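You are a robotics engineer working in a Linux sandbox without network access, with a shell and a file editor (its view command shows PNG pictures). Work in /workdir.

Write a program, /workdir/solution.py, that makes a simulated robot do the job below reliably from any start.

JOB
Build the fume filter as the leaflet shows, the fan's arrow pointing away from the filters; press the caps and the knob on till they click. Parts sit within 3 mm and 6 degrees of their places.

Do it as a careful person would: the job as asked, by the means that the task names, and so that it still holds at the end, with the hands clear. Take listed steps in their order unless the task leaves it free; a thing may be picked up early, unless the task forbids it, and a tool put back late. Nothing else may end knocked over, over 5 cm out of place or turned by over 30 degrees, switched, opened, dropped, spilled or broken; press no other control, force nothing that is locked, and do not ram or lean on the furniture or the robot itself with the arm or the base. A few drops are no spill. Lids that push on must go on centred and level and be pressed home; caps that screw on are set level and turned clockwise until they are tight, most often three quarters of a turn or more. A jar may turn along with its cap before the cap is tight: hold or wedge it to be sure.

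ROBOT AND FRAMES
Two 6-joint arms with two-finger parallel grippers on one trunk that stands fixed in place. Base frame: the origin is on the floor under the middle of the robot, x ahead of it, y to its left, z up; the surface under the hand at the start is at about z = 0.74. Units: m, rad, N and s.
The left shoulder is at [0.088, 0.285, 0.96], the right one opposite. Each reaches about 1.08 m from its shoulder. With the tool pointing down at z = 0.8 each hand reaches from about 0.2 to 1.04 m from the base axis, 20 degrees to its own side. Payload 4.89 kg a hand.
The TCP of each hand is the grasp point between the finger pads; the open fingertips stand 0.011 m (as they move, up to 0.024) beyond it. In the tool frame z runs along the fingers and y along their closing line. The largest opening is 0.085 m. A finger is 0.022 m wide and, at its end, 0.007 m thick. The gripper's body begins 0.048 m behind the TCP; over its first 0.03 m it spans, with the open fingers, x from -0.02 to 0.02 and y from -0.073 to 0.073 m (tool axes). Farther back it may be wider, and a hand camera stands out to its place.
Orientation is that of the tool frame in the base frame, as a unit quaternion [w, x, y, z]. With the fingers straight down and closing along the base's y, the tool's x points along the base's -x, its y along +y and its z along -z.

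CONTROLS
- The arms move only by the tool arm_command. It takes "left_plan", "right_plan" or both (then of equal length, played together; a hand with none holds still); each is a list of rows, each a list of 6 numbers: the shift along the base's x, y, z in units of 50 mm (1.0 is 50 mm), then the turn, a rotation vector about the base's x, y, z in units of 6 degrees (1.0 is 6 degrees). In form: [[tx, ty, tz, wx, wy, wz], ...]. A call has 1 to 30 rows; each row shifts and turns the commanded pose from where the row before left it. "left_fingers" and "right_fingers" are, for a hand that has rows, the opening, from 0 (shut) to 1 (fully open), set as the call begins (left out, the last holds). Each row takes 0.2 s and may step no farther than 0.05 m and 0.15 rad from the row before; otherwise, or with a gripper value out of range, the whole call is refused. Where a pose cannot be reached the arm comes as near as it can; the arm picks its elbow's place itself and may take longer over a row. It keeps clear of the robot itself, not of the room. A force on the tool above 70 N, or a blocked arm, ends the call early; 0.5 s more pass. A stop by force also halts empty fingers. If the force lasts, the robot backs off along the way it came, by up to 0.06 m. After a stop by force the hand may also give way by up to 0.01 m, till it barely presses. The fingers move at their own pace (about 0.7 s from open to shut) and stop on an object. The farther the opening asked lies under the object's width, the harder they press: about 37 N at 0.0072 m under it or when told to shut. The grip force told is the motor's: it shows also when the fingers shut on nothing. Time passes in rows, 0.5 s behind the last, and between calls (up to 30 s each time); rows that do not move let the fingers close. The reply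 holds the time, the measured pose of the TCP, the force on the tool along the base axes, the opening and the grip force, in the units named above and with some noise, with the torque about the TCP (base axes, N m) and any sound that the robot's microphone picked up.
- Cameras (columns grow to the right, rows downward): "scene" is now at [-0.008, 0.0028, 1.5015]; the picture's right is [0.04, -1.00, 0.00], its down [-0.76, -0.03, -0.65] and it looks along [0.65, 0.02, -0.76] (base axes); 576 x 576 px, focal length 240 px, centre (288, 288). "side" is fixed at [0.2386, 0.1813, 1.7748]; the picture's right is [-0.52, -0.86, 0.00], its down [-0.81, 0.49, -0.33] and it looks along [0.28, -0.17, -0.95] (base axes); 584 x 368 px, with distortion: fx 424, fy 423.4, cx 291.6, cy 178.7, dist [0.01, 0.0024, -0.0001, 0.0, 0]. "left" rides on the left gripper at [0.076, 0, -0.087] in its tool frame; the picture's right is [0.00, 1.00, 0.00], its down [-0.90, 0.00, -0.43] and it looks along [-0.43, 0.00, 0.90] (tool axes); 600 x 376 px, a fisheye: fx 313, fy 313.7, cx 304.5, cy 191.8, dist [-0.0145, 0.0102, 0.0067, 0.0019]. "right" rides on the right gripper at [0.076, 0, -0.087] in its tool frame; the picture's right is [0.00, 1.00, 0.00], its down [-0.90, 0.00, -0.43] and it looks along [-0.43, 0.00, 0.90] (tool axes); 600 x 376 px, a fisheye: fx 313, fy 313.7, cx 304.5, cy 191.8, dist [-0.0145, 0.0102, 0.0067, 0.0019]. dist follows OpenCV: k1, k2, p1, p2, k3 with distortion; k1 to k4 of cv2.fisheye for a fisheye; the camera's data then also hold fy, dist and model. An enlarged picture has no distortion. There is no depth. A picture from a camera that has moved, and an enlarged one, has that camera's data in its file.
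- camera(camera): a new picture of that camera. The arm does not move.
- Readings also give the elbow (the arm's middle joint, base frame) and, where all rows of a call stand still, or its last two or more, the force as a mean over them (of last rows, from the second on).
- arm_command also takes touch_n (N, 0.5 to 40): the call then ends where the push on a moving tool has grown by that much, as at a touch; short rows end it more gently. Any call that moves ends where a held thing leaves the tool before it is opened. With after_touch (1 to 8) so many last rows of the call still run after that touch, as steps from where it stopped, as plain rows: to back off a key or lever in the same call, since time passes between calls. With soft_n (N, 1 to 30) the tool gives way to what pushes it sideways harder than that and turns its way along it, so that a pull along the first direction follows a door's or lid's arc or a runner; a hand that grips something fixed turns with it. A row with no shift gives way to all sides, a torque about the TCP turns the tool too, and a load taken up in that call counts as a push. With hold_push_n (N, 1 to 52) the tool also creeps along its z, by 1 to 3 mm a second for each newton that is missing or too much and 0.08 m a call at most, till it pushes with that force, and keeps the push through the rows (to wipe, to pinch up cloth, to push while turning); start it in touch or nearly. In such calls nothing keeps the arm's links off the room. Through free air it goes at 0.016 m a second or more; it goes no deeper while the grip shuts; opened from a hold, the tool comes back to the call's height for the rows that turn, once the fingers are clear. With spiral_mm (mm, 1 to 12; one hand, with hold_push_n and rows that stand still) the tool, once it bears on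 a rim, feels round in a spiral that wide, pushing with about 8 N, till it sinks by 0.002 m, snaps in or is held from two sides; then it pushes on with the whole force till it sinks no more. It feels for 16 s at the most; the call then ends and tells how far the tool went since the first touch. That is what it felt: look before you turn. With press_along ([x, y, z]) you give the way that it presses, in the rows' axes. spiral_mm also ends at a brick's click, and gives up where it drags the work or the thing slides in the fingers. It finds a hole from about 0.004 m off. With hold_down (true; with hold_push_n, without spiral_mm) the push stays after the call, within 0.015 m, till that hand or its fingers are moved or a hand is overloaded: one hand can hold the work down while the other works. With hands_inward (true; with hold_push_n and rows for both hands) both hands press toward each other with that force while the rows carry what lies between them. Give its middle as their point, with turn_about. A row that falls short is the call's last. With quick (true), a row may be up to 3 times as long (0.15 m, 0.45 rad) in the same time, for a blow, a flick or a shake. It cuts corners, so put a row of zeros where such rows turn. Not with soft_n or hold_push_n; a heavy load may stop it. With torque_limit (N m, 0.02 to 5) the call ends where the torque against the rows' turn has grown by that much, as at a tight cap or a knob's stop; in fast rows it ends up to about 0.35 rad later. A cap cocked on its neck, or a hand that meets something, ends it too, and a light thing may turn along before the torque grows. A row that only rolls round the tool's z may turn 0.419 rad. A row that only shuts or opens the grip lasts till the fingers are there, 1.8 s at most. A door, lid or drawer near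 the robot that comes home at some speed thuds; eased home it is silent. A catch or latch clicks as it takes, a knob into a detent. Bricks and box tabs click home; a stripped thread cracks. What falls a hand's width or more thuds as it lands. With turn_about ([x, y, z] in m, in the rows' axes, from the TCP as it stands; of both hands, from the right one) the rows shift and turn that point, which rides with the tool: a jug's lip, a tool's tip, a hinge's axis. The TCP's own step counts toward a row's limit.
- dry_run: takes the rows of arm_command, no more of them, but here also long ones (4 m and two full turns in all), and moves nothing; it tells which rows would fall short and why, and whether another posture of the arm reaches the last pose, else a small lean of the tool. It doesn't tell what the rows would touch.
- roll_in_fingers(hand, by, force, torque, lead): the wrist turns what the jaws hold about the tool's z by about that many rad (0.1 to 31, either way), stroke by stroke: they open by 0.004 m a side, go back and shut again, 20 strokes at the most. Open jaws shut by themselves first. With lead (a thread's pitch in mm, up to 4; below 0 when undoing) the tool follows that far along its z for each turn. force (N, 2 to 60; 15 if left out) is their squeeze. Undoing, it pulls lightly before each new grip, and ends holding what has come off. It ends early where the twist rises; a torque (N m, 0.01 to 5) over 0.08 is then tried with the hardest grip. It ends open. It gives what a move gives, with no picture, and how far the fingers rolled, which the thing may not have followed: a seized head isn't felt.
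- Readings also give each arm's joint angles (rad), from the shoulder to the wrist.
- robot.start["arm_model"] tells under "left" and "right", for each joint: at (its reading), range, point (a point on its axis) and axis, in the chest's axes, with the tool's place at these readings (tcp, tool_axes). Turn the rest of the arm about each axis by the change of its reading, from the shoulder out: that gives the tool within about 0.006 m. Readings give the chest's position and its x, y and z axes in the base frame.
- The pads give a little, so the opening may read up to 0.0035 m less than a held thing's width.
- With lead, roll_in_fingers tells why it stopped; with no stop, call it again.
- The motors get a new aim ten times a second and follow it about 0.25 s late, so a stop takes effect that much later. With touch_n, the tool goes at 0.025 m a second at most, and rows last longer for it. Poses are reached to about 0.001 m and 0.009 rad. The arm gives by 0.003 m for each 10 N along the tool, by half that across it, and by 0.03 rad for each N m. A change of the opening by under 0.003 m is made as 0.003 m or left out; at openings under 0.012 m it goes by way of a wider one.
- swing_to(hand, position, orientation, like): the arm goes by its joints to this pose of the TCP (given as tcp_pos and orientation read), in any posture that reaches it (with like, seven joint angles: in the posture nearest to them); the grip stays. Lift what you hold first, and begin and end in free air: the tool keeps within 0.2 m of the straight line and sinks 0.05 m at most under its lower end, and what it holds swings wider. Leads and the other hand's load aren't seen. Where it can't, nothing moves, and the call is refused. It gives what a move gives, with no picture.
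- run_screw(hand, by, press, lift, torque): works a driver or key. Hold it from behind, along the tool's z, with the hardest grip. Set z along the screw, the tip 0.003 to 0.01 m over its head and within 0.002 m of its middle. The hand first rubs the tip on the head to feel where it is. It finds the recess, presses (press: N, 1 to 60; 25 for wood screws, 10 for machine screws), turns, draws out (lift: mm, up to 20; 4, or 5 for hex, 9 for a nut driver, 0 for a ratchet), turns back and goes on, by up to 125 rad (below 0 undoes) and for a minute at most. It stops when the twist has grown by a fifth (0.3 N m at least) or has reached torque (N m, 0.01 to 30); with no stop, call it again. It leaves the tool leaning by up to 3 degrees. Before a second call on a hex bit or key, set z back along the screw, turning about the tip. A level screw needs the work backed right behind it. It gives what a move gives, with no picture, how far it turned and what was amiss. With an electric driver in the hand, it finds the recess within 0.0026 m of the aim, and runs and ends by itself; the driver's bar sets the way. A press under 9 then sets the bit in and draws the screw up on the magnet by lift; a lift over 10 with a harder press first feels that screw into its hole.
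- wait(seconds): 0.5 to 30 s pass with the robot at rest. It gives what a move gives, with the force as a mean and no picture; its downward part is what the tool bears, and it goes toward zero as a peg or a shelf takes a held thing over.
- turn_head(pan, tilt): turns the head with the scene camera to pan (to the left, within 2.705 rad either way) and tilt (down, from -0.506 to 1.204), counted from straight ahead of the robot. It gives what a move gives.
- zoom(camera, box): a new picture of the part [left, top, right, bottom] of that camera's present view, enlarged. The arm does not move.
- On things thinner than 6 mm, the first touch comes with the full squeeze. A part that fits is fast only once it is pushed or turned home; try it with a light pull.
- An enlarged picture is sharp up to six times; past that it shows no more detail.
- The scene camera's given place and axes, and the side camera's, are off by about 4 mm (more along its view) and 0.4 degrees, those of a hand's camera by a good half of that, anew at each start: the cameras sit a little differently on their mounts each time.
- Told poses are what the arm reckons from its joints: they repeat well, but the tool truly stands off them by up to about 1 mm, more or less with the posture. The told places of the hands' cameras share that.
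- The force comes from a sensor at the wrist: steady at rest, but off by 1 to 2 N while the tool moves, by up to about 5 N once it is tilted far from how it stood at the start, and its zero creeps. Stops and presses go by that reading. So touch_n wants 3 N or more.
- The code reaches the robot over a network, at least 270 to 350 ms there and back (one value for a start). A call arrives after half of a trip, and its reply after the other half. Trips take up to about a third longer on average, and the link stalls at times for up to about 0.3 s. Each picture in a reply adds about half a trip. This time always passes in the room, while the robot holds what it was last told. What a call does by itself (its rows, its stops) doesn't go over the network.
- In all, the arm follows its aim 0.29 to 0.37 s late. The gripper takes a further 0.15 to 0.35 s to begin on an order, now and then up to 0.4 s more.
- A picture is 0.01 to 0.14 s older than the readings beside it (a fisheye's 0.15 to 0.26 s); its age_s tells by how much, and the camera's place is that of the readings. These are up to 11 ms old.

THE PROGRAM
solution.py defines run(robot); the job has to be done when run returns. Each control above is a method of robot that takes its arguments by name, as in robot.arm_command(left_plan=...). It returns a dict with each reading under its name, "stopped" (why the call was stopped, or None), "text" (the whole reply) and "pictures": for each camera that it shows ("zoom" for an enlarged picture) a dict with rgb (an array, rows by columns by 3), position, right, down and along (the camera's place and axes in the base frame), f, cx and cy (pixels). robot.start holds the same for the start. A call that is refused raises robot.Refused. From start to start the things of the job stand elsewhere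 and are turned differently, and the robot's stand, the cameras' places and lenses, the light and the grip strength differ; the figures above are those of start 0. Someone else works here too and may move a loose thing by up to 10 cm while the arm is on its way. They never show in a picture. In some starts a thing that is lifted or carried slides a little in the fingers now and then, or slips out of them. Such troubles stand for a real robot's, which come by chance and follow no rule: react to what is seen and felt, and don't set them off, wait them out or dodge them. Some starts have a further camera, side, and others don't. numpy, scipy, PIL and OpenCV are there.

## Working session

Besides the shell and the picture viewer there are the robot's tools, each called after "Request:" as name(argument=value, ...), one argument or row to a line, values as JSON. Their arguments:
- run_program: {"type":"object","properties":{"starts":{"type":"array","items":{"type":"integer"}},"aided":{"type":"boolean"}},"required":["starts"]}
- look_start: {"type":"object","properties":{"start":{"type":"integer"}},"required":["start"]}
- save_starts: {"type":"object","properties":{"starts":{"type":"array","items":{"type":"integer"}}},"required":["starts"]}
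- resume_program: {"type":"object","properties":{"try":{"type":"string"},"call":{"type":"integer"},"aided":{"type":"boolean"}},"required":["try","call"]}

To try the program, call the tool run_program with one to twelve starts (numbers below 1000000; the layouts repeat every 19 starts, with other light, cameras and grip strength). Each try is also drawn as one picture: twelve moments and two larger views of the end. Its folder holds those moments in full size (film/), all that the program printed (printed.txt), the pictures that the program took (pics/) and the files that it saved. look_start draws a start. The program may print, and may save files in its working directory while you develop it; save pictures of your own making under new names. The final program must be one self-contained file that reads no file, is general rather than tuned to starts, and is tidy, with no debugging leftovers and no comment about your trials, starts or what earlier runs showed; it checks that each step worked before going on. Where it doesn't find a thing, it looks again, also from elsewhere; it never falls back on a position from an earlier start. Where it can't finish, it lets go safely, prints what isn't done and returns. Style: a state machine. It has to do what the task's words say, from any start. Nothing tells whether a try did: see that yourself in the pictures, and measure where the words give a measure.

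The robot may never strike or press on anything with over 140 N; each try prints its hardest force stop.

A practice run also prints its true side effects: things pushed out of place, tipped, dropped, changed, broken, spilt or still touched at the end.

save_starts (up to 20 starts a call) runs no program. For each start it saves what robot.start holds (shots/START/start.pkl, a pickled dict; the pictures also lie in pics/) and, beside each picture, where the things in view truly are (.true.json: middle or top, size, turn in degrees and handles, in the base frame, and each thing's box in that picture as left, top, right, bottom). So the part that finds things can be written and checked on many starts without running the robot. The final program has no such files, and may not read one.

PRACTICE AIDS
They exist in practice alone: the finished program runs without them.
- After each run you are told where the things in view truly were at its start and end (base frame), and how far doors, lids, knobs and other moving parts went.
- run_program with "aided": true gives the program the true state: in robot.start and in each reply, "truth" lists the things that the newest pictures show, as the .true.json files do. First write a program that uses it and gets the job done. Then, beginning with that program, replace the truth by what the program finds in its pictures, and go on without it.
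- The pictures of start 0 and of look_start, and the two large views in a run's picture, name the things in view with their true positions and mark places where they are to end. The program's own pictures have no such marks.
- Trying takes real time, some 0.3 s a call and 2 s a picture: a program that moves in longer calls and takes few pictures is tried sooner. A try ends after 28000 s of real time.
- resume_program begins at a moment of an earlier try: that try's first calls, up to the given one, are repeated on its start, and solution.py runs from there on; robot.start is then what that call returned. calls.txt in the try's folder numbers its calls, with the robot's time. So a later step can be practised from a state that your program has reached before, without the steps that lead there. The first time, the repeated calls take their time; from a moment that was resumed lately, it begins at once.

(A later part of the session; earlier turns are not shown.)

```bash
cd /workdir && cat dev/src/30_arm.py dev/src/40_plan.py
```

```text
# ---------------------------------------------------------------- arms

FULL_OPENING = 0.0853
WRIST_TO_TCP, WRIST_LINK, WRIST_OFFSET, ARM_LENGTH = 0.242, 0.1, 0.134, 0.817
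HALF_TABLE = 0.64
CARRY_Z = TABLE_Z + 0.135
STILL = [0.0] * 6


def fingertip(opening):
    """How far the fingertips stand beyond the TCP."""
    return 0.0244 - 0.057 + np.sqrt(0.057 ** 2 - (opening / 2 - 0.0053) ** 2)


def gripper_boxes(opening):
    """In the tool frame: the two pads and fingers, then the knuckles, the body, the wrist and the camera."""
    y, tip = opening / 2 / MM, fingertip(opening) / MM
    return ([box(-11, 11, s * y, s * (y + 7), tip - 38, tip) for s in (-1, 1)]
            + [box(-9, 9, s * (y + 7), s * (y + 13.2), tip - 40, tip - 6) for s in (-1, 1)]
            + [box(-19, 19, s * min(y, max(y - 14, 10)), s * (y + 32), -52, tip - 39) for s in (-1, 1)]
            + [box(-20, 20, -73, 73, -90, -50), box(-36, 36, -36, 36, -290, -76),
               box(30, 100, -15, 15, -120, -76), box(-59, -30, -18, 18, -120, -74)])


class Slipped(Exception):
    """The held part has left the fingers."""


class Arm:
    """An arm with its gripper and camera. load holds the boxes of what it carries, in the tool frame."""

    def __init__(self, robot, name):
        self.robot, self.name = robot, name
        self.side = 1 if name == "left" else -1
        self.shoulder = np.array(robot.start["chest position"]) + robot.start["arm_model"][name]["point"][0]
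        self.middle, self.keep_out, self.load = -0.07 * self.side, [], []
        self.read(robot.start)
        self.lens = robot.start["pictures"][name]
        self.mount = inverse(self.pose) @ camera_pose(self.lens)
        self.correction = np.eye(4)

    def read(self, reply):
        w, x, y, z = reply[self.name + "_orientation"]
        self.pose = pose(reply[self.name + "_tcp_pos"], Rotation.from_quat([x, y, z, w]).as_matrix())
        self.opening = reply[self.name + "_opening"]
        self.force = np.array(reply[self.name + "_ft_force"])
        self.text = reply["text"]
        if self.load and self.opening < 0.001:
            self.load = []
            raise Slipped
        return reply

    def posture(self, T):
        """For a tool pose: the reach that is left, the arm's heading, its last joint's angle and points along its wrist."""
        wrist = T[:3, 3] - WRIST_TO_TCP * T[:3, 2]
        out = wrist - self.shoulder
        pan = heading(out) + self.side * np.arcsin(WRIST_OFFSET / max(np.hypot(out[0], out[1]), 1.5 * WRIST_OFFSET))
        across = np.array([-np.sin(pan), np.cos(pan), 0])
        link = unit(np.cross(T[:3, 2], across))
        span = np.linalg.norm(out - WRIST_LINK * link + self.side * WRIST_OFFSET * across)
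        roll = np.arctan2(link @ -T[:3, 1], -link @ T[:3, 0])
        housing = wrist - WRIST_LINK * link + self.side * np.linspace(-0.04, 0.2, 7)[:, None] * across
        return ARM_LENGTH - span, pan, roll, housing

    def reaches(self, T, spare=0.006):
        """Whether the arm can take a pose with its wrist over the table, beyond whose end a wall may stand."""
        left, _, roll, housing = self.posture(T)
        return spare < left < 0.52 and abs(roll) < 2.9 and self.side * (housing[-1, 1] - self.middle) < HALF_TABLE

    @property
    def rest(self):
        return pose([0.35, self.middle + 0.42 * self.side, 1.17], DOWN)

    def way(self, start, goal):
        """Poses from start to goal, a row apart, turning the way round that the last joint allows."""
        tilts = [swing(-Z, T[:3, 2]) for T in (start, goal)]
        yaws = [heading(-turn(-t) @ T[:3, 0]) for t, T in zip(tilts, (start, goal))]
        allowed = sum(self.posture(goal)[1:3]) - sum(self.posture(start)[1:3])
        spin = allowed + wrap(yaws[1] - yaws[0] - allowed)
        angle = np.hypot(spin, np.linalg.norm(tilts[1] - tilts[0])) * 1.1
        count = int(max(np.linalg.norm(goal[:3, 3] - start[:3, 3]) / 0.045, angle / 0.14)) + 1
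        return [pose(start[:3, 3] + s * (goal[:3, 3] - start[:3, 3]),
                     turn(tilts[0] + s * (tilts[1] - tilts[0])) @ turn((yaws[0] + s * spin) * Z) @ DOWN)
                for s in np.arange(1, count + 1) / count]

    def aloft(self, T):
        """The nearest pose within reach in which gripper and load clear all that stands on the table."""
        points = corners(gripper_boxes(0.02) + self.load)
        T = shifted(T, max(CARRY_Z - apply(T, points)[:, 2].min(), 0) * Z)
        for _ in range(60):
            if self.posture(T)[0] > 0.004 and distance(apply(T, points), self.keep_out) > 0.012:
                break
            T = shifted(T, 3 * MM * level(self.shoulder - T[:3, 3]))
        return T

    def play(self, steps, opening=None, **options):
        """Runs rows given as shift (m) and turn (rad); tells whether a stop ended them."""
        steps = np.array(steps, float)
        shifts = np.diff(np.round(np.cumsum(steps[:, :3], 0), 4), axis=0, prepend=0)
        rows = np.c_[shifts / 0.05, np.degrees(steps[:, 3:]) / 6].tolist()
        if opening is not None:
            options[self.name + "_fingers"] = float(np.clip(opening / FULL_OPENING, 0, 1))
        for first in range(0, len(rows), 30):
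            if self.read(self.robot.arm_command(**{self.name + "_plan": rows[first:first + 30]}, **options))["stopped"]:
                return True
        return False

    def move(self, *goals, opening=None, **options):
        path = [self.pose]
        for goal in goals:
            path += self.way(path[-1], goal)
        return self.play([difference(b, a) for a, b in zip(path, path[1:])] + [STILL] * 2, opening, **options)

    def travel(self, goal, opening=None):
        """Goes up, across and down to the goal; tells whether it got there."""
        for _ in range(2):
            up, over = self.aloft(self.pose), self.aloft(goal)
            self.move(up, up, *[self.aloft(T) for T in self.way(up, over)], over, goal, opening=opening)
            miss = difference(self.pose, goal)
            if np.linalg.norm(miss[:3]) < 4 * MM and np.linalg.norm(miss[3:]) < 0.04:
                return True
        return False

    def park(self):
        if np.linalg.norm(difference(self.pose, self.rest)) > 0.05:
            self.travel(self.rest)

    def shift(self, d, step=0.04, **options):
        count = int(np.linalg.norm(d) / step) + 1
        return self.play([np.r_[np.asarray(d) / count, 0, 0, 0]] * count + [STILL], **options)

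    def fingers(self, opening):
        """Sets the opening and waits till the fingers stand."""
        self.play([STILL] * 5, opening)
        for _ in range(4):
            before = self.opening
            self.play([STILL])
            if abs(self.opening - before) < 0.3 * MM:
                break

    def settle(self, goal, point, rise, within=0.2 * MM, angle=0.003):
        """Brings a point of the tool frame exactly over its place at the goal pose.

        The arm leaves out very small steps, so each correction is made as the end of a larger one, rise higher up.
        """
        for attempt in range(10):
            spin = difference(goal, self.pose)[3:]
            turning = np.abs(spin) > np.array([0.008, 0.008, angle]) * (1 + attempt / 8)
            spin = spin * turning
            miss = apply(goal, point) - self.pose[:3, 3] - turn(spin) @ self.pose[:3, :3] @ point
            moving = np.r_[np.abs(miss[:2]) > within * (1 + attempt / 8), False]
            if not (moving.any() or turning.any()):
                return
            away = np.r_[moving * 10 * MM * np.array([-1, self.side, 0]), turning * np.array([0.04, 0.04, 0.09])]
            back = np.r_[miss * moving - away[:3], turn_of(turn(spin) @ turn(-away[3:]))]
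            count = int(rise / 0.04) + 1
            up, down = np.r_[rise * Z, 0, 0, 0] / count, np.r_[(miss[2] - rise) * Z, 0, 0, 0] / count
            self.play([up] * count + [away, STILL, back, STILL] + [down] * count + [STILL])

    def facing(self, target, eye):
        """A tool pose near eye in which the camera looks at the target, with the tool as upright as can be."""
        for _ in range(40):
            options = []
            for yaw in np.radians(np.arange(-120, 121, 15)):
                R = turn(yaw * Z) @ DOWN
                lean = swing(R @ self.mount[:3, :3] @ unit(Z - 0.1 * Y), unit(target - eye))
                T = pose(eye - turn(lean) @ R @ self.mount[:3, 3], turn(lean) @ R)
                if self.reaches(T, 0.02):
                    options.append((np.linalg.norm(lean) + 0.12 * abs(yaw), T))
            if options:
                return min(options, key=lambda option: option[0])[1]
            eye = eye + 0.015 * level(np.array([0.5, self.middle + 0.2 * self.side, 0]) - eye)
        return self.pose

    def eye(self, T=None):
        return (self.pose if T is None else T) @ self.mount @ self.correction

    def pixels(self, points):
        """Where points lie in the hand camera's whole (fisheye) picture."""
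        local = apply(inverse(self.eye()), points)
        radius = np.maximum(np.hypot(local[:, 0], local[:, 1]), 1e-9)
        theta = np.arctan2(radius, local[:, 2])
        return local[:, :2] * (self.lens["f"] * theta / radius)[:, None] + [self.lens["cx"], self.lens["cy"]]

    def look(self, points, margin=0.0):
        """An enlarged picture of the part of the view that holds these points, with a margin around them."""
        height, width = self.lens["rgb"].shape[:2]
        around = (np.reshape(points, (-1, 1, 3)) + margin * np.array(AXES)).reshape(-1, 3)
        reply = self.robot.zoom(camera=self.name, box=square_around(self.pixels(around), width, height))
        return Picture(reply["pictures"]["zoom"], self, placed(self.pose, gripper_boxes(self.opening)))


# ---------------------------------------------------------------- choosing hand and grasp

WINDOW_DROP = 14.5 * MM
TILTS = np.radians([0, 10, -10, 20, -20, 28, -28, 36, -36, 45, -45])


@dataclass(eq=False)
class Grasp:
    """The tool's pose in a part's frame, the width between the pads, and the opening for letting go on the base."""
    tool: np.ndarray
    width: float
    cost: float

    @property
    def opening(self):
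        return min(self.width + 11 * MM, FULL_OPENING)

    @property
    def release(self):
        return max(self.width + 3.5 * MM, 13 * MM)


@dataclass
class Move:
    """One carry: the part goes from its pose to the goal, which is its place or a spot for taking it anew."""
    cost: float
    part: Part
    arm: Arm
    grasp: Grasp
    start: np.ndarray
    goal: np.ndarray
    final: bool


@functools.cache
def gripper_skin(opening):
    boxes = gripper_boxes(opening)
    return skin(boxes[:4], 3 * MM), skin(boxes[4:], 8 * MM)


@functools.cache
def grasps(shape):
    """Grasps over each face of a shape, leaning about the line along which the fingers close."""
    middle, half = (3 * MM * Z, np.array([38, 7, 11]) * MM) if shape is LID else (np.zeros(3), shape.half)
    depth = (13 if shape is WINDOW else 22) * MM
    slides = (14,) if shape is WINDOW else (0, -18, 18) if shape.size[1] in (86, 88) else (0,)
    found = []
    for closing, up in itertools.product(AXES, [Z] if shape in (LID, CAP, KNOB) else AXES):
        width, top = 2 * abs(closing @ half), abs(up @ half)
        if closing @ up or width > 0.082 or shape is LID and closing[0]:
            continue
        side, inset = np.cross(up, closing), min(depth / 2, top)
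        for tilt, slide in itertools.product(TILTS, slides):
            R = turn(tilt * closing) @ np.c_[side, closing, -up]
            reach = (min(depth, 2 * top - min(top, 2.5 * MM)) - inset - 11 * MM * abs(np.sin(tilt))) / np.cos(tilt)
            tool = pose(middle + (top - inset) * up + slide * MM * side + (reach - fingertip(width)) * R[:, 2], R)
            if abs(slide) * MM < abs(side @ half) and distance(apply(tool, gripper_skin(width)[1]), shape.boxes) > 2 * MM:
                found.append(Grasp(tool, width, 0.5 * (slide != slides[0]) + (width > 0.05)))
    return found


def alike(shape, T):
    """All poses in which a shape looks as it does at T."""
    folds = shape.folds or 24
    return [T @ pose(R=turn(2 * np.pi * k / folds * Z) @ turn(flip * np.pi * X))
            for k in range(folds) for flip in range(1 + shape.reversible)]


class Relief:
    """How high things stand around a place, on a millimetre grid that is turned like the place."""
    SIZE = 900

    def __init__(self, T, boxes):
        self.boxes = boxes
        self.to_grid = inverse(pose(T[:3, 3] * [1, 1, 0], turn(heading(T[:3, 0]) * Z)))
        heights = np.full((self.SIZE, self.SIZE), TABLE_Z, np.float32)
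        for points in sorted((apply(self.to_grid, corners([b])) for b in boxes), key=lambda points: points[:, 2].max()):
            hull = cv2.convexHull(((points[:, :2] / MM + self.SIZE / 2) * 16).astype(np.int32))
            cv2.fillConvexPoly(heights, hull, points[:, 2].max(), shift=4)
        self.heights = {margin: cv2.dilate(heights, np.ones((2 * margin + 1,) * 2)) for margin in (0, 3, 10, 45)}

    def gap(self, points, margin):
        """How far the points stay above everything within margin (mm) of them."""
        cells = np.clip(apply(self.to_grid, points)[:, :2] / MM + self.SIZE / 2 + 0.5, 0, self.SIZE - 1).astype(int)
        return (points[:, 2] - self.heights[margin][cells[:, 1], cells[:, 0]]).min()


def hold_costs(shape, poses, arms, relief, clutter, on_base):
    """For each arm and grasp, how awkward it is to hold a shape in the best of these poses, and which that is."""
    costs = np.full((len(poses), len(arms), len(grasps(shape))), np.inf)
    for (i, T), (k, grasp) in itertools.product(enumerate(poses), enumerate(grasps(shape))):
        tool = T @ grasp.tool
        if tool[2, 2] > -0.66 or abs(tool[2, 1]) > 0.4:
            continue
        opening = grasp.release if on_base else grasp.opening
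        fingers, body = (apply(tool, points) for points in gripper_skin(opening))
        if relief.gap(fingers, 0) < 0.3 * MM or relief.gap(body, 3) < 3 * MM:
            continue
        cost = (np.arccos(min(-tool[2, 2], 1)) / 0.5) ** 2 + 0.7 * (relief.gap(fingers, 3) < 0) + 0.7 * (relief.gap(body, 10) < 8 * MM)
        x, y, z = apply(inverse(tool), clutter).T
        touched = (np.abs(x) < 13 * MM) & (np.abs(y) > grasp.width / 2 - 3 * MM) & (np.abs(y) < opening / 2 + 15 * MM) & (z < fingertip(grasp.width))
        cost += 0.5 * min(touched.sum(), 12)
        cost += 1.5 * hidden(T[None, :3, 3] + 0.015 * Z, arms[0].eye(shifted(tool, 0.03 * Z))[:3, 3], relief.boxes, 0)[0]
        high = shifted(tool, (CARRY_Z + 0.005 - bottom(shape, T)) * Z)
        for j, (arm, other) in enumerate(zip(arms, arms[::-1])):
            _, _, roll, housing = arm.posture(tool)
            apart = np.linalg.norm(np.array([tool[:2, 3], housing[0, :2]]) - other.rest[:2, 3], axis=1).min()
            if (arm.reaches(tool) and arm.reaches(high if on_base else shifted(tool, 0.04 * Z))
                    and relief.gap(housing, 45) > 0.06 and apart > 0.26):
                stretch = min(np.exp(-arm.posture(high)[0] / 0.015), 2)
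                costs[i, j, k] = cost + 0.08 * roll ** 2 + stretch + 3 * max(-arm.side * (tool[1, 3] - arm.middle), 0)
    return costs.min(0), costs.argmin(0)


def resting_poses(shape, spot):
    """The ways in which a shape can be set down safely at a spot on the table."""
    ups = [Z] if shape in (LID, CAP, KNOB, POST) else [up for up in AXES if shape.half[up == 0].min() > 4.5 * MM]
    return [pose(spot + abs(up @ shape.half) * Z, turn(yaw * Z) @ upended(up))
            for up in ups for yaw in np.radians(np.arange(0, 360, 30))]


def plan(part, goal, arms, others, spot, barred):
    """The first carry of the easiest way to bring a part to its goal, by way of the spot if there is one."""
    shape, nothing = part.shape, np.zeros((0, 3))
    own = np.array([grasp.cost for grasp in grasps(shape)])
    starts, goals = alike(shape, part.pose), alike(shape, shifted(goal, WINDOW_DROP * (shape is WINDOW) * Z))
    first, which = hold_costs(shape, starts, arms, Relief(part.pose, others), part.clutter, False)
    for (j, k), i in np.ndenumerate(which):
        first[j, k] += own[k] + 3 * sum(np.linalg.norm(difference(starts[i] @ grasps(shape)[k].tool, tool) * [30, 30, 30, 2, 2, 2]) < 1
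                                        for tool in barred)
    last, ending = hold_costs(shape, goals, arms, Relief(goal, others), nothing, True)
    rests = resting_poses(shape, spot) if spot is not None else []
    onward = [last]
    if rests:
        relief = Relief(pose(spot), others)
        holds = np.array([hold_costs(shape, [T], arms, relief, nothing, False)[0] for T in rests])
        best = last
        for _ in range(3):
            onward = [last] + list(holds + 3 + (holds + own + best).min((1, 2))[:, None, None])
            best = np.min(onward, axis=0)
    totals = first + np.array(onward)
    n, j, k = np.unravel_index(totals.argmin(), totals.shape)
    destination = rests[n - 1] if n else alike(shape, goal)[ending[j, k]]
    return Move(totals[n, j, k], part, arms[j], grasps(shape)[k], starts[which[j, k]], destination, n == 0)
```

```bash
cd /workdir && cat dev/src/50_task.py
```

```text
# ---------------------------------------------------------------- the job

# How far (mm) a part sinks from its first contact to its seat.
ENTRY = {POST: ROD_TOP - PLATE, SCREEN: 8, PLEATED: 8, CARBON: 8, FAN: 8, GRILLE: POST_TOP - PLATE, WINDOW: POST_TOP - PLATE,
         LID: ROD_TOP - POST_TOP, CAP: ROD_TOP - LID_TOP, KNOB: SHAFT_TOP - COLLAR_TOP}
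# Where a held part leaves its place in view (mm): away from the camera, to the side, and above its first contact.
VANTAGE = {WINDOW: (0, 40, 15), LID: (0, 110, 25), CAP: (0, 0, 30), KNOB: (0, 0, 30)}
SEARCH_ORDER = (FAN, CARBON, SCREEN, GRILLE, LID, POST, PLEATED, WINDOW, CAP, KNOB)
TRIES_PER_STEP = 12


class Head:
    correction = np.eye(4)


class GiveUp(Exception):
    """The job can't be finished."""


class Job:
    """The state machine: each state is a method that does its part of the work and returns the next state."""

    def __init__(self, robot):
        self.robot = robot
        self.arms = [Arm(robot, "left"), Arm(robot, "right")]
        self.arm = self.base = self.move = self.held = None
        self.leaflet, self.loose, self.built, self.barred = [], [], [], []
        self.steps = list(STEPS)
        self.tries = self.searches = self.misses = 0
        self.last_seen = None

    def run(self):
        state = self.find_base
        while state:
            try:
                state = self.enter(state)
            except Slipped:
                state = self.recover

    def enter(self, state):
        return state()

    # ---- what is known about the table

    @property
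    def shape(self):
        return self.steps[0][0]

    @property
    def seat(self):
        return self.base @ self.steps[0][1]

    def boxes(self, but=None):
        """Everything that stands on the table."""
        built = BASE.boxes + [b for shape, T in self.built for b in placed(T, shape.boxes)]
        return placed(self.base, built) + self.leaflet + [b for part in self.loose if part is not but for b in part.boxes]

    def screens(self, but=None):
        """Everything that can't be seen through."""
        loose = [b for part in self.loose if part is not but and part.shape is not WINDOW for b in part.boxes]
        return placed(self.base, assembly(self.built).boxes) + self.leaflet + loose

    def use(self, arm):
        for other in self.arms:
            if other is not arm:
                other.park()
        self.arm = arm

    def survey(self, centre, reach, variant=0):
        """Looks at an area from three sides and notes the loose parts in it."""
        self.use(self.arms[int(centre[1] < self.base[1, 3])])
        target, pictures = np.r_[centre[:2], TABLE_Z + 0.04], []
        for d in ([-0.16, -0.17 * self.arm.side, 0.4], [0, 0, 0.42], [-0.16, 0.17 * self.arm.side, 0.4]):
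            d = turn(0.7 * variant * Z) @ d * (0.55 + 1.8 * reach)
            self.arm.travel(self.arm.facing(target, target + d), FULL_OPENING)
            pictures.append(self.arm.look(target + reach * np.array([X, -X, Y, -Y])))
        low, high = centre[:2] - 1.2 * reach, centre[:2] + 1.2 * reach
        self.loose = [part for part in self.loose if np.abs(part.pose[:2, 3] - centre[:2]).max() > reach]
        for shape in SEARCH_ORDER:
            needed = sum(step[0] is shape for step in self.steps)
            known = [part for part in self.loose if part.shape is shape]
            for part in find(shape, needed, pictures, low, high, self.screens()) if needed else ():
                if distance(part.pose[None, :3, 3], self.boxes()) > 0.003:
                    known.append(part)
                    self.loose.append(part)

    def areas(self):
        middle = self.base[:3, 3]
        return [middle + [-0.02, 0.31, 0], middle + [-0.02, -0.31, 0], middle + [-0.05, 0, 0]]

    def measure_base(self, pictures, spread, others=()):
        T, support = fit(assembly(self.built), self.base, pictures, (spread, spread, 0.7, 0.05, 0.05, spread / 2.5), others)
        if support > 0.3:
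            self.base = rested_base(T)
        return support > 0.3

    def measure_held(self, pictures):
        """Corrects the held part's pose in the hand, by much only where the pictures show that it slid."""
        start, axes = self.arm.pose @ self.held, self.arm.pose[:3, :3]
        near, support = fit(self.shape, start, pictures, (0.6, 0.2, 0.5, 0.15, 0.4, 0.15), axes=axes)
        far, better = fit(self.shape, start, pictures, (6, 0.3, 6, 0.3, 6, 0.3), axes=axes)
        slid = better > support + 0.06 and better > 0.35
        self.held = inverse(self.arm.pose) @ (far if slid else near)
        self.arm.load = placed(self.held, self.shape.boxes)

    def height(self):
        """How far the held part is above its seat."""
        return (self.arm.pose @ self.held)[2, 3] - self.seat[2, 3]

    def sink_to(self, height, step, force=5):
        """Lowers the held part; tells whether it touched on the way."""
        return self.arm.shift((height - self.height()) * Z, step, touch_n=force)

    # ---- states

    def find_base(self):
        for arm in self.arms:
            arm.park()
        for pan, tilt in ((0, 0.8), (0.25, 0.8), (-0.25, 0.8), (0, 1.0)):
            self.robot.turn_head(pan=pan, tilt=tilt)
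            pictures = [Picture(self.robot.zoom(camera="scene", box=[168, 158, 408, 398])["pictures"]["zoom"], Head, [])]
            for score, T in likely_places(BASE, np.eye(3), TABLE_Z, pictures, (0.4, -0.4), (1.1, 0.4), count=1):
                if score > 0.42:
                    self.base = fit(BASE, T, pictures, (5, 5, 0.1, 0.1, 0.1, 3))[0]
                    for _, L in likely_places(LEAFLET, np.eye(3), TABLE_Z, pictures, T[:2, 3] + [0.08, -0.18], T[:2, 3] + [0.3, 0.18], count=1):
                        self.leaflet = placed(L, LEAFLET.boxes)
                    for arm in self.arms:
                        arm.middle, arm.keep_out = T[1, 3], self.leaflet
                    return self.get_ready
        raise GiveUp("the base can't be seen")

    def get_ready(self):
        """Calibrates each hand's camera on the base and surveys that hand's side of the table."""
        for arm, area in zip(self.arms, self.areas()):
            self.use(arm)
            over, pictures = np.r_[self.base[:2, 3], TABLE_Z + 0.24], []
            back = level(arm.shoulder - over)
            while arm.posture(pose(over, DOWN))[0] < 0.03:
                over = over + 0.01 * back
            aside = 0.1 * np.cross(Z, back)
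            for yaw, d in ((-1.7, 0), (0, aside + 0.04 * back), (0, -aside + 0.04 * back), (0, 0), (1.7, 0)):
                arm.travel(pose(over + d, turn((heading(-back) + yaw) * Z) @ DOWN), FULL_OPENING)
                pictures.append(arm.look(apply(self.base, corners([box(-120, 120, -114, 70, 0, 30)]))))
            self.base, good = calibrate(arm, pictures, self.base, (20, 20, 0.01, 0.01, 0.01, 5))
            if good < 3:
                self.tries += 4
                if self.tries > TRIES_PER_STEP:
                    raise GiveUp("the hand cameras don't show the base")
                return self.find_base
            self.survey(area, 0.25)
        order = [shape for shape, _ in STEPS]
        self.steps.sort(key=lambda step: (order.index(step[0]), -(self.base @ step[1])[0, 3] * (step[0] is not CARBON)))
        return self.choose

    def choose(self):
        """Picks the part, the hand and the grasp for the next step."""
        if not self.steps:
            return self.finish
        self.tries += 1
        if self.tries > TRIES_PER_STEP:
            raise GiveUp(f"the {self.shape.name} won't go into its place")
        parts = [part for part in self.loose if part.shape is self.shape]
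        if not parts:
            return self.search
        moves = [plan(part, self.seat, self.arms, self.boxes(part), None, self.barred) for part in parts]
        self.move = min(moves, key=lambda move: move.cost)
        if self.move.cost > 4.5:
            part = self.move.part
            self.move = plan(part, self.seat, self.arms, self.boxes(part), self.free_spot(part), self.barred)
        if np.isinf(self.move.cost):
            self.loose.remove(self.move.part)
            return self.choose
        self.use(self.move.arm)
        return self.approach

    def free_spot(self, part):
        """The roomiest place on the bare table between the base and the robot."""
        spots = [self.base[:3, 3] + [x, y, 0] for x in (-0.19, -0.18, -0.17) for y in (0, -0.025, 0.025, -0.05, 0.05)]
        return max(spots, key=lambda spot: distance(spot[None] + 0.01 * Z, self.boxes(part), 0.07))

    def search(self):
        """Looks for the next part: first where it was last, then all over the table."""
        if self.last_seen is not None:
            self.survey(self.last_seen, 0.16)
            self.last_seen = None
        else:
            self.survey(self.areas()[(self.searches + (self.shape in (POST, WINDOW, LID))) % 3], 0.25, (0, 1, -1)[self.searches // 3 % 3])
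            self.searches += 1
        return self.choose

    def approach(self):
        """Looks at the part from just above it and lowers the open fingers around it."""
        arm, move, part = self.arm, self.move, self.move.part
        tool = move.start @ move.grasp.tool
        arm.travel(arm.aloft(shifted(tool, (CARRY_Z - tool[2, 3] + 0.03) / tool[2, 2] * tool[:3, 2])), FULL_OPENING)
        pictures, others = [arm.look(corners(part.boxes), 0.02)], self.screens(part)
        T, support = fit(part.shape, move.start, pictures, (4, 4, 1, 1, 1, 4), others)
        if support < 0.35 or tint(part.shape, T, pictures, others) < 0.3:
            self.loose.remove(part)
            self.last_seen = part.pose[:3, 3]
            return self.search
        part.pose = move.start = rested(part.shape, T)
        tool = part.pose @ move.grasp.tool
        up = unit(Z - tool[2, 1] * tool[:3, 1])
        arrived = arm.travel(shifted(tool, 0.035 * up), move.grasp.opening)
        if arrived:
            arm.settle(shifted(tool, 0.035 * up), np.zeros(3), 0.005, 0.6 * MM, 0.012)
            if arm.shift((tool[2, 3] - arm.pose[2, 3]) / up[2] * up, 0.004, touch_n=5):
                arm.shift(1.5 * MM * up)
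        if not arrived or arm.pose[2, 3] - tool[2, 3] > 0.009:
            self.barred.append(tool)
            arm.shift(0.04 * up)
            return self.choose
        return self.grip

    def grip(self):
        arm, move = self.arm, self.move
        arm.fingers(0)
        self.loose.remove(move.part)
        self.last_seen, self.misses = move.part.pose[:3, 3], 0
        if not -4 * MM < arm.opening - move.grasp.width < 2.5 * MM:
            self.barred += [arm.pose] * (arm.opening > move.grasp.width)
            arm.fingers(move.grasp.opening)
            arm.shift(0.04 * Z)
            return self.search
        self.held = squeezed(inverse(arm.pose) @ move.start)
        arm.load = placed(self.held, self.shape.boxes)
        arm.shift(0.04 * unit(Z - arm.pose[2, 1] * arm.pose[:3, 1]), 0.01)
        return self.carry if move.final else self.set_down

    def set_down(self):
        """Stands the part on the table, to be taken with another grasp or by the other hand."""
        arm, move = self.arm, self.move
        arm.travel(arm.aloft(move.goal @ inverse(self.held)))
        self.measure_held([arm.look(apply(arm.pose, corners(arm.load)), 0.01)])
        arm.travel(shifted(move.goal, 0.015 * Z) @ inverse(self.held))
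        arm.shift(-0.02 * Z, 0.0015, touch_n=4)
        move.part.pose, move.part.clutter = rested(self.shape, arm.pose @ self.held), np.zeros((0, 3))
        self.loose.append(move.part)
        arm.load = []
        arm.fingers(move.grasp.opening)
        arm.shift(0.04 * Z, 0.02)
        return self.choose

    def vantage(self, height):
        """The tool's pose for looking past the held part at its place."""
        back, aside, _ = VANTAGE.get(self.shape, (20, 0, 15))
        tool = self.target() @ inverse(self.held)
        across = tool[:3, 1] * np.sign(tool[:3, 1] @ (self.arm.shoulder - tool[:3, 3]))
        return shifted(tool, height * Z + (aside * level(across) - back * level(tool[:3, 0])) * MM)

    def target(self):
        """Where the held part belongs, turned as planned. A panel belongs between its two posts, wherever they stand."""
        at = self.steps[0][1]
        if self.shape in (GRILLE, WINDOW):
            posts = sorted((T for shape, T in self.built if shape is POST), key=lambda T: abs((T[:3, 3] - at[:3, 3]) @ at[:3, 0]))
            a, b = (mouth(T, at[:3, 3]) for T in posts[:2])
            line = level(a - b) * np.sign((a - b) @ at[:3, 1])
            at = pose(np.r_[(a + b)[:2] / 2, at[2, 3]], turn(swing(at[:3, 1], line)) @ at[:3, :3])
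        return min(alike(self.shape, self.base @ at), key=lambda T: np.linalg.norm(difference(T, self.move.goal)[3:]))

    def look_past(self, spread):
        """Measures the held part and the base in the same view."""
        arm, shape = self.arm, self.shape
        mouth_of_seat = corners(placed(shifted(self.seat, ENTRY[shape] * MM * Z), [(pose(-shape.half[2] * Z), shape.half * [1, 1, 0])]))
        pictures = [arm.look(apply(arm.pose, corners(arm.load)), 0.01), arm.look(mouth_of_seat, 0.06)]
        self.measure_held(pictures[:1])
        return self.measure_base(pictures, spread, placed(arm.pose, arm.load))

    def carry(self):
        self.arm.travel(self.arm.aloft(self.vantage(0)))
        if not self.look_past(6):
            raise GiveUp("the base isn't where it was")
        return self.align

    def align(self):
        arm, entry = self.arm, ENTRY[self.shape] * MM
        view = self.vantage(entry + VANTAGE.get(self.shape, (0, 0, 15))[2] * MM)
        arm.move(shifted(view, max(arm.pose[2, 3] - view[2, 3], 0) * Z), view, view)
        self.look_past(1.5)
        goal = shifted(self.target(), (entry + 0.005) * Z) @ inverse(self.held)
        arm.move(shifted(goal, (view[2, 3] - goal[2, 3]) * Z), goal, goal)
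        foot = apply(self.held, -self.shape.half[2] * upper_axis(self.arm.pose @ self.held))
        arm.settle(goal, foot, 0.09 if ENTRY[self.shape] == 8 else 0.008)
        return self.insert

    def insert(self):
        """Lowers the part into its place by feel."""
        entry, end = ENTRY[self.shape] * MM, WINDOW_DROP if self.shape is WINDOW else -2.5 * MM
        stages = [(entry - 4 * MM, 1.5 * MM), (max(end + 4 * MM, 12 * MM), 5 * MM)] * (entry > 0.02) + [(end, 1.5 * MM)]
        for height, step in stages:
            if self.sink_to(height, step, 6):
                break
        if self.shape in (CAP, KNOB):
            self.arm.play([STILL] * 10, hold_push_n=35, press_along=[0, 0, -1])
        if self.height() < max(end, 0) + 2.5 * MM:
            return self.release
        self.misses += 1
        if self.misses > 5:
            raise GiveUp(f"the {self.shape.name} won't go into its place")
        self.arm.shift((entry + 0.01 - self.height()) * Z, 0.01)
        return self.carry

    def release(self):
        arm = self.arm
        arm.load = []
        arm.fingers(self.move.grasp.release)
        arm.shift(0.03 * Z, 0.01)
        return self.check

    def check(self):
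        """Looks whether the part sits in its place."""
        arm, shape = self.arm, self.shape
        arm.move(arm.aloft(shifted(arm.pose, 0.02 * Z)))
        arm.fingers(FULL_OPENING)
        pictures = [arm.look(corners(placed(self.seat, shape.boxes)), 0.03)]
        self.measure_base(pictures, 2, placed(self.seat, shape.boxes))
        T, support = fit(shape, self.seat, pictures, (0.7, 0.7, 3, 0.5, 0.5, 3), self.screens())
        self.built.append((shape, inverse(self.base) @ T))
        self.steps.pop(0)
        self.tries, self.searches, self.barred, self.last_seen = 0, 0, [], None
        return self.choose

    def recover(self):
        """The part has slipped out: looks for it below the hand."""
        self.last_seen = self.arm.pose[:3, 3]
        return self.search

    def finish(self):
        for arm in self.arms:
            arm.park()


def rested_base(T):
    return pose(T[:3, 3], turn(heading(T[:3, 0]) * Z))


def squeezed(held):
    """A part's pose in the tool frame once the pads have centred it and turned it flat against them."""
    across = max(AXES, key=lambda axis: held[1, :3] @ axis)
    return pose(held[:3, 3] * [1, 0, 1], turn(swing(held[:3, :3] @ across, Y)) @ held[:3, :3])


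def mouth(post, toward):
    """The upper end of the post's slot that faces a point."""
    faces = [apply(post, POST.half * (axis + upper_axis(post))) for axis in (X, -X, Y, -Y)]
    return min(faces, key=lambda face: np.linalg.norm(face - toward))


def run(robot):
    job = Job(robot)
    try:
        job.run()
    except (GiveUp, robot.Refused) as reason:
        print(f"Stopped: {reason}. Not done:", ", ".join(shape.name for shape, _ in job.steps))
```

```bash
cd /workdir && cat dev/src/90_debug.py dev/build.py dev/lab.py dev/find_test.py dev/sum.py dev/lg.sh dev/ed.py; ls runs
```

```text
# ======== development hooks (not part of the final program)
import pickle, time, traceback, os
np.set_printoptions(precision=2, suppress=True, linewidth=200, sign=' ')
STOPLEN = 400
_LOG = open('log.txt', 'w')
_S = dict(t=0, n=0, pics=0, job=None, state='')
def log(*a):
    print(*a, file=_LOG, flush=True)
def _show(T):
    return np.r_[T[:3, 3] * 1000, np.degrees(turn_of(T[:3, :3]))]
def _d(A, B):
    d = difference(A, B); return np.r_[d[:3] * 1000, np.degrees(d[3:])]
class _Robot:
    def __init__(s, r): s.r = r; s.start = r.start; s.Refused = r.Refused
    def __getattr__(s, k):
        def call(**kw):
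            _S['n'] += 1
            rep = getattr(s.r, k)(**kw)
            _S['t'] = rep.get('t', _S['t'])
            if k == 'zoom': _S['pics'] += 1
            if k == 'arm_command':
                h = 'left' if 'left_plan' in kw else 'right'
                extra = ' '.join(f'{a[-7:]}={np.round(b, 2)}' for a, b in kw.items() if 'plan' not in a)
                notes = [l for l in rep['text'].split('\n') if not l.startswith(('t:', 'left_', 'right_', 'chest', 'head', 'left joints allow', 'right joints allow', 'stopped'))]
                log(f"    #{_S['n']} {_S['t']:.0f}s {h[0]} {len(kw[h + '_plan'])}r", extra or '', np.array(rep[h + '_tcp_pos']) * 1000, 'F', np.array(rep[h + '_ft_force']),
                    'o', round(rep[h + '_opening'] * 1000, 1), str(rep['stopped'] or '').replace('the force on the tool changed by as much as was asked', 'TOUCH').replace('the commanded pose now lies on', '')[:STOPLEN], ' '.join(notes)[:300])
            return rep
        return call
_fit = fit
def fit(shape, start, pictures, spread, others=(), axes=np.eye(3)):
    T, q = _fit(shape, start, pictures, spread, others, axes)
    if _S['state'] not in ('get_ready', 'search', 'find_base'):
        d = _d(T, start); log(f"    fit#{_S['n']} {shape.name} s={spread[0]} q={q:.2f}", np.r_[d[:3] @ axes, d[3:] @ axes])
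        if DRAW and (spread[0] not in (6,) or shape.name == 'assembly'):
            pic = pictures[-1]; im = (255 * (pic.rgb[..., ::-1] / 255) ** .7).astype(np.uint8).copy()
            pts, al = outline(shape, T, pic, others)[:2]
            for p, r in zip(pic.project(pts - al * .6), pic.project(pts + al * .6)):
                cv2.line(im, tuple((p * 16).astype(int).tolist()), tuple((r * 16).astype(int).tolist()), (255, 0, 255), 1, cv2.LINE_AA, 4)
            cv2.imwrite(f"fit{_S['n']:04d}_{shape.name.split()[-1]}.jpg", im, [cv2.IMWRITE_JPEG_QUALITY, 85])
    return T, q
_settle = Arm.settle
def settle(self, goal, point, *a, **k):
    n = _S['n']; _settle(self, goal, point, *a, **k)
    log('    settled', _S['n'] - n, (apply(self.pose, point) - apply(goal, point)) * 1000, _d(self.pose, goal)[3:])
Arm.settle = settle
_survey = Job.survey
def survey(self, centre, reach, variant=0):
    _survey(self, centre, reach, variant)
    log('   survey', centre * 1000, reach, ' | '.join(f'{p.shape.name} {_show(p.pose).round()}' for p in self.loose))
Job.survey = survey
_SHAPES = dict(BASE=BASE, POST=POST, LID=LID, SCREEN=SCREEN, PLEATED=PLEATED, CARBON=CARBON, FAN=FAN, GRILLE=GRILLE, WINDOW=WINDOW, CAP=CAP, KNOB=KNOB)
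def _snapshot(job):
    nm = {v: k for k, v in _SHAPES.items()}
    return dict(base=job.base, leaflet=job.leaflet, loose=[(nm[p.shape], p.pose, p.clutter) for p in job.loose], built=[(nm[s], T) for s, T in job.built],
                steps=[(nm[s], T) for s, T in job.steps], arms=[(a.correction, a.middle, a.lens, a.mount, a.shoulder) for a in job.arms], n=_S['n'])
def enter(self, state):
    _S['state'] = name = state.__name__
    if name == 'choose' and self.steps:
        snap = _snapshot(self)
        if _S.get('lens'): snap['arms'] = [(a, b, None, d, e) for a, b, c, d, e in snap['arms']]
        _S['lens'] = 1
        pickle.dump(snap, open(f"snap{_S['n']:04d}.pkl", 'wb'))
        if len(self.built) >= STOP_AFTER: return None
    extra = ''
    if name == 'approach':
        m = self.move; extra = f"{m.arm.name} cost {m.cost:.1f} final {m.final} tilt {np.degrees(np.arccos(-(m.start @ m.grasp.tool)[2, 2] * .9999999)):.0f} at {_show(m.start).round()}"
    if name in ('release', 'insert') or name == 'carry' and self.misses: extra = f'height {self.height() * 1000:.1f}'
    log(f"{name} [{len(self.built)} {self.shape.name if self.steps else ''}] #{_S['n']} {_S['t']:.0f}s cpu {time.process_time():.0f}", extra)
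    return state()
Job.enter = enter
_run = run
def run(robot):
    if RESUME:
        import base64, zlib
        snap = pickle.loads(zlib.decompress(base64.b64decode(RESUME)))
        robot.start['pictures'] = {n: dict(a[2], rgb=np.zeros((376, 600, 3))) for n, a in zip(('left', 'right'), snap['arms'])}
        robot.start['arm_model'] = {n: dict(point=[a[4] - robot.start['chest position']]) for n, a in zip(('left', 'right'), snap['arms'])}
        _S['n'] = snap['n']
        def find_base(job):
            job.base, job.leaflet = snap['base'], snap['leaflet']
            job.loose = [Part(_SHAPES[s], T, c) for s, T, c in snap['loose']]
            job.built, job.steps = ([(_SHAPES[s], T) for s, T in snap[k]] for k in ('built', 'steps'))
            for arm, a in zip(job.arms, snap['arms']):
                arm.correction, arm.middle, arm.mount, arm.keep_out = a[0], a[1], a[3], job.leaflet
            return job.choose
        Job.find_base = find_base
    try:
        _run(_Robot(robot))
    except Exception:
        log(traceback.format_exc()); print(traceback.format_exc()[-600:])
    print(f"end t={_S['t']:.0f} calls={_S['n']} pics={_S['pics']} cpu={time.process_time():.0f}")
"""build.py [final] [stop=N] [draw=0] [resume=RUNDIR:CALL]"""
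import sys,glob,pickle,zlib,base64
o=dict(a.split('=') if '=' in a else (a,1) for a in sys.argv[1:])
s=''.join(open(f).read() for f in sorted(glob.glob('/workdir/dev/src/[0-7]*.py')))
if 'final' not in o:
    res=''
    if 'resume' in o:
        d,n=o['resume'].split(':'); d=glob.glob(f'/workdir/runs/{d}*')[0]
        snap=pickle.load(open(f'{d}/snap{int(n):04d}.pkl','rb')); first=pickle.load(open(sorted(glob.glob(d+'/snap*.pkl'))[0],'rb'))
        snap['arms']=[(a[0],a[1],{k:v for k,v in f[2].items() if k!='rgb'},a[3],a[4]) for a,f in zip(snap['arms'],first['arms'])]
        res=base64.b64encode(zlib.compress(pickle.dumps(snap))).decode()
    s+=f"\nSTOP_AFTER, DRAW, RESUME = {o.get('stop',99)}, {o.get('draw',1)}, {res!r}\n"+open('/workdir/dev/src/90_debug.py').read()
compile(s,'solution.py','exec'); open('/workdir/solution.py','w').write(s); print(len(s.splitlines()),'lines')
"""dev helpers: load sources, data, draw overlays"""
import glob,pickle,json,sys,os
for f in sorted(glob.glob('/workdir/dev/src/[0-7]*.py')): exec(compile(open(f).read(),f,'exec'),globals())
sys.path.insert(0,'/workdir/dev')
from mont import mont
np.set_printoptions(precision=2,suppress=True,linewidth=160)
class Cam:
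    def __init__(s): s.correction=np.eye(4)
def load8(path):
    d=pickle.load(open(path,'rb')); cams={n:Cam() for n in('left','right',None)}
    for p in d['pics']:
        p['pic']=Picture(p['data'],cams[p['hand']],placed(p['tool'],gripper_boxes(p['opening'])) if p['hand'] else [])
    d['cams']=cams
    return d
def draw(pic,items,gamma=0.7,up=1):
    im=(255*(pic.rgb[...,::-1]/255)**gamma).astype(np.uint8).copy()
    if up!=1: im=cv2.resize(im,None,fx=up,fy=up,interpolation=cv2.INTER_CUBIC)
    for it in items:
        shape,T=it[:2]; others=it[2] if len(it)>2 else ()
        pts,al,out,sh,_=outline(shape,T,pic,others)
        if not len(pts): continue
        a=(pic.project(pts-al*0.6)+.5)*up-.5; b=(pic.project(pts+al*0.6)+.5)*up-.5
        for p,q in zip(a,b): cv2.line(im,tuple((p*16).astype(int).tolist()),tuple((q*16).astype(int).tolist()),(255,0,255),1,cv2.LINE_AA,4)
    return im
def show(T): return np.r_[T[:3,3]*1000,np.degrees(turn_of(T[:3,:3]))]
def dimfit(builder,D,free,groups,widths,spread,cam_sig=(1e-9,1e-9),others=(),verbose=True):
    """groups: list of dict(T,pics,cam); joint fit of dims, poses, camera corrections"""
    n=len(free)
    for g in groups: g.setdefault('T0',g['T'].copy())
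    for width in np.array(widths)*MM:
        S=builder(D); dE=[]
        for k in free:
            for eps in(1e-3,-1e-3):
                E2=builder({**D,k:D[k]+eps}).edges
                if E2.shape==S.edges.shape: dE.append((E2-S.edges)/eps); break
            else: dE.append(S.edges*0)
        dE=np.array(dE).reshape(n,*S.edges.shape)
        N=n+12*len(groups); H=np.zeros((N,N)); b=np.zeros(N); H[:n,:n]+=np.eye(n)/2.0**2; res=[]
        for gi,g in enumerate(groups):
            sl=np.r_[np.arange(n),n+12*gi+np.arange(12)]
            st=np.diag(1/np.square(list(g.get('spread',spread))+[cam_sig[0]]*3+[cam_sig[1]]*3))
            T=g['T']; c=g['cam'].correction
            gone=np.r_[T[:3,3]-g['T0'][:3,3],turn_of(T[:3,:3]@g['T0'][:3,:3].T),c[:3,3],turn_of(c[:3,:3])]*np.r_[np.ones(6),np.ones(6)*(cam_sig[0]>1e-8)]
            H[np.ix_(sl[n:],sl[n:])]+=st; b[sl[n:]]-=st@gone
            for pic in g['pics']:
                J,offs,ws,sc=probe(S,T,pic,g.get('others',others),np.diag([width]*3+[0]*3))
                if not len(J): continue
                _,_,out,_,keep=outline(S,T,pic,g.get('others',others))
                Jd=np.stack([((dE[i][keep,:3]@T[:3,:3].T+dE[i][keep,12:13]*out)*J[:,:3]).sum(1) for i in range(n)],1) if n else np.zeros((len(J),0))
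                J=np.c_[Jd,J]
                ag=ws/(1+(offs/np.hypot(1.2,width*sc)[:,None])**2)**2; bi=ag.argmax(1); r_=np.arange(len(J))
                off,w=offs[r_,bi],ag[r_,bi]/np.hypot(.8,.3*MM*sc)**2
                H[np.ix_(sl,sl)]+=J.T@(J*w[:,None]); b[sl]+=J.T@(w*off); res.append(np.c_[off,w])
        x=np.linalg.solve(H,b)
        for i,k in enumerate(free): D[k]+=x[i]
        for gi,g in enumerate(groups):
            s=x[n+12*gi:n+12*gi+12]; g['T']=nudged(g['T'],s[:6]); g['cam'].correction=g['cam'].correction@pose(s[6:9],turn(s[9:]))
    sd=np.sqrt(np.diag(np.linalg.inv(H)))[:n]; res=np.vstack(res)
    if verbose: print(' '.join(f'{k}={D[k]:.2f}({s:.2f})' for k,s in zip(free,sd)),'| median px',np.median(np.abs(res[:,0])).round(2))
def run_pics(run,nums=None):
    """Pictures of a run's zooms (hand cameras), with the corrections of its first snapshot"""
    d=glob.glob(f'/workdir/runs/{run}*')[0]; snap=pickle.load(open(sorted(glob.glob(d+'/snap*.pkl'))[0],'rb'))
    zs=sorted(glob.glob(d+'/pics/*_zoom.json'),key=lambda f:int(os.path.basename(f).split('_')[0]))
    calls=[int(l.split()[0]) for l in open(d+'/calls.txt') if l.split()[-1]=='zoom']
    hand,o,state={}, {}, ('l',85)
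    import re
    lines={int(m.group(1)):(m.group(2),float(m.group(3))) for m in (re.match(r'\s+#(\d+) \d+s ([lr]) .* o ([\d.]+)',l) for l in open(d+'/log.txt')) if m}
    out={}
    for n,f in zip(calls,zs):
        if nums is not None and n not in nums: continue
        data=json.load(open(f)); data['rgb']=cv2.imread(f[:-4]+'png')[...,::-1]
        if len(data['rgb'])!=600: continue
        h,op=lines[max(k for k in lines if k<n)]; a=snap['arms'][h=='r']; cam=Cam(); cam.correction=a[0]
        out[n]=Picture(data,cam,placed(camera_pose(data)@inverse(a[3]),gripper_boxes(op/1000)))
    return out,snap
from survey_test import *
for s in sys.argv[1:]:
    t0=time.time()
    if '_' in s:
        P,snap=run_pics(s,range(0,42)); P=list(P.values()); P=P[5:8]+P[13:16]; B=snap['base']; others=placed(B,BASE.boxes)+snap['leaflet']
    else:
        d=prep(int(s)); B=d['B']; P=d['P']; others=placed(B,BASE.boxes)+placed(d['L'],LEAFLET.boxes)
    c=B[:2,3]; txt=[]
    for shape in SEARCH_ORDER:
        n=sum(sh is shape for sh,_ in STEPS)
        parts=find(shape,n+(os.environ.get('X')=='1'),P,c+[-.27,-.6],c+[.3,.6],others,lambda T:True)
        up=lambda T:{0:'',1:'v',2:'x',3:'x',4:'y',5:'y'}[[a is upper_axis(T) for a in AXES].index(True)]
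        txt.append(shape.name.split()[-1][:3]+' '+','.join(f'{p.merit:.2f}'[1:]+up(p.pose) for p in parts)+('!' if len(parts)!=n else ''))
        for p in parts[:n]:
            if shape is not WINDOW: others=others+p.boxes
    print(s,round(time.time()-t0),' | '.join(txt),flush=True)
"""sum.py RUN: one line per step"""
import sys,glob,re
for d in sorted(glob.glob(f'/workdir/runs/{sys.argv[1]}*')):
    out=[];cur=None
    for l in open(d+'/log.txt'):
        m=re.match(r'(\w+) \[(\d+) ?(.*?)\] #(\d+) (\d+)s cpu (\d+) ?(.*)',l)
        if m:
            st,k,name,n,t,cpu,ex=m.groups()
            if st in('find_base','get_ready'): continue
            if k!=cur: cur=k; out.append(f"\n {k} {name.split()[-1] if name else ''} #{n}:")
            if st=='approach': e=ex.split(); out.append(f"{e[0][0]}{e[6]}"+('' if e[4]=='True' else '>'))
            elif st in('choose','grip','align','check'): pass
            elif st=='carry': out.append('MISS'+ex[6:] if ex else '')
            elif st=='insert': pass
            elif st=='release': out.append('h'+ex[7:])
            else: out.append(st.upper()+'#'+n)
            state=st
        elif l.startswith('    fit#') and state in('check','approach') and 'assembly' not in l:
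            out.append(state[0]+re.search(r'q=0(\.\d+)',l+' q=0.99').group(1)+(re.sub(r'\s+',' ',l[l.index('['):].strip()) if state=='check' and len(sys.argv)>2 else ''))
        elif 'click' in l or 'thud' in l or 'heard' in l: out.append('CLICK' if 'click' in l else 'SOUND')
        elif l.startswith('Traceback'): out.append('CRASH')
    s=' '.join(x for x in out if x)
    print(d.split('/')[-1],s if len(sys.argv)>2 else s.replace('\n',' |'))
#!/bin/bash
# lg.sh RUN FROM TO : log lines between two call numbers
awk -v a=$2 -v b=$3 '{if(match($0,/#[0-9]+/)) n=substr($0,RSTART+1,RLENGTH-1)+0} n>=a&&n<=b' /workdir/runs/$1*/log.txt | sed -E 's/ +/ /g; s/stopped in row ([0-9]+) \([a-z]+ hand\): /r\1 /; s/; the row.s line, as far along as the tool got//' | cut -c1-${4:-170}
def sub(f,a,b):
    f='/workdir/dev/src/'+f if '/' not in f else f
    s=open(f).read(); assert s.count(a)==1,(f,a,s.count(a)); open(f,'w').write(s.replace(a,b))
def between(f,a,b,new):
    f='/workdir/dev/src/'+f if '/' not in f else f
    s=open(f).read(); assert s.count(a)==1,(f,a,s.count(a)); i=s.index(a); j=s.index(b,i+1) if b else len(s); open(f,'w').write(s[:i]+new+s[j:])
002_start0
003_start0
004_start0
005_start0
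006_start0
007_start0
008_start0
008_start1
008_start6
009_start0
010_start19
010_start21
010_start22
010_start24
010_start26
010_start27
010_start29
010_start30
010_start31
010_start35
010_start36
010_start37
011_start0
012_start0
012_start41
012_start42
012_start47
```

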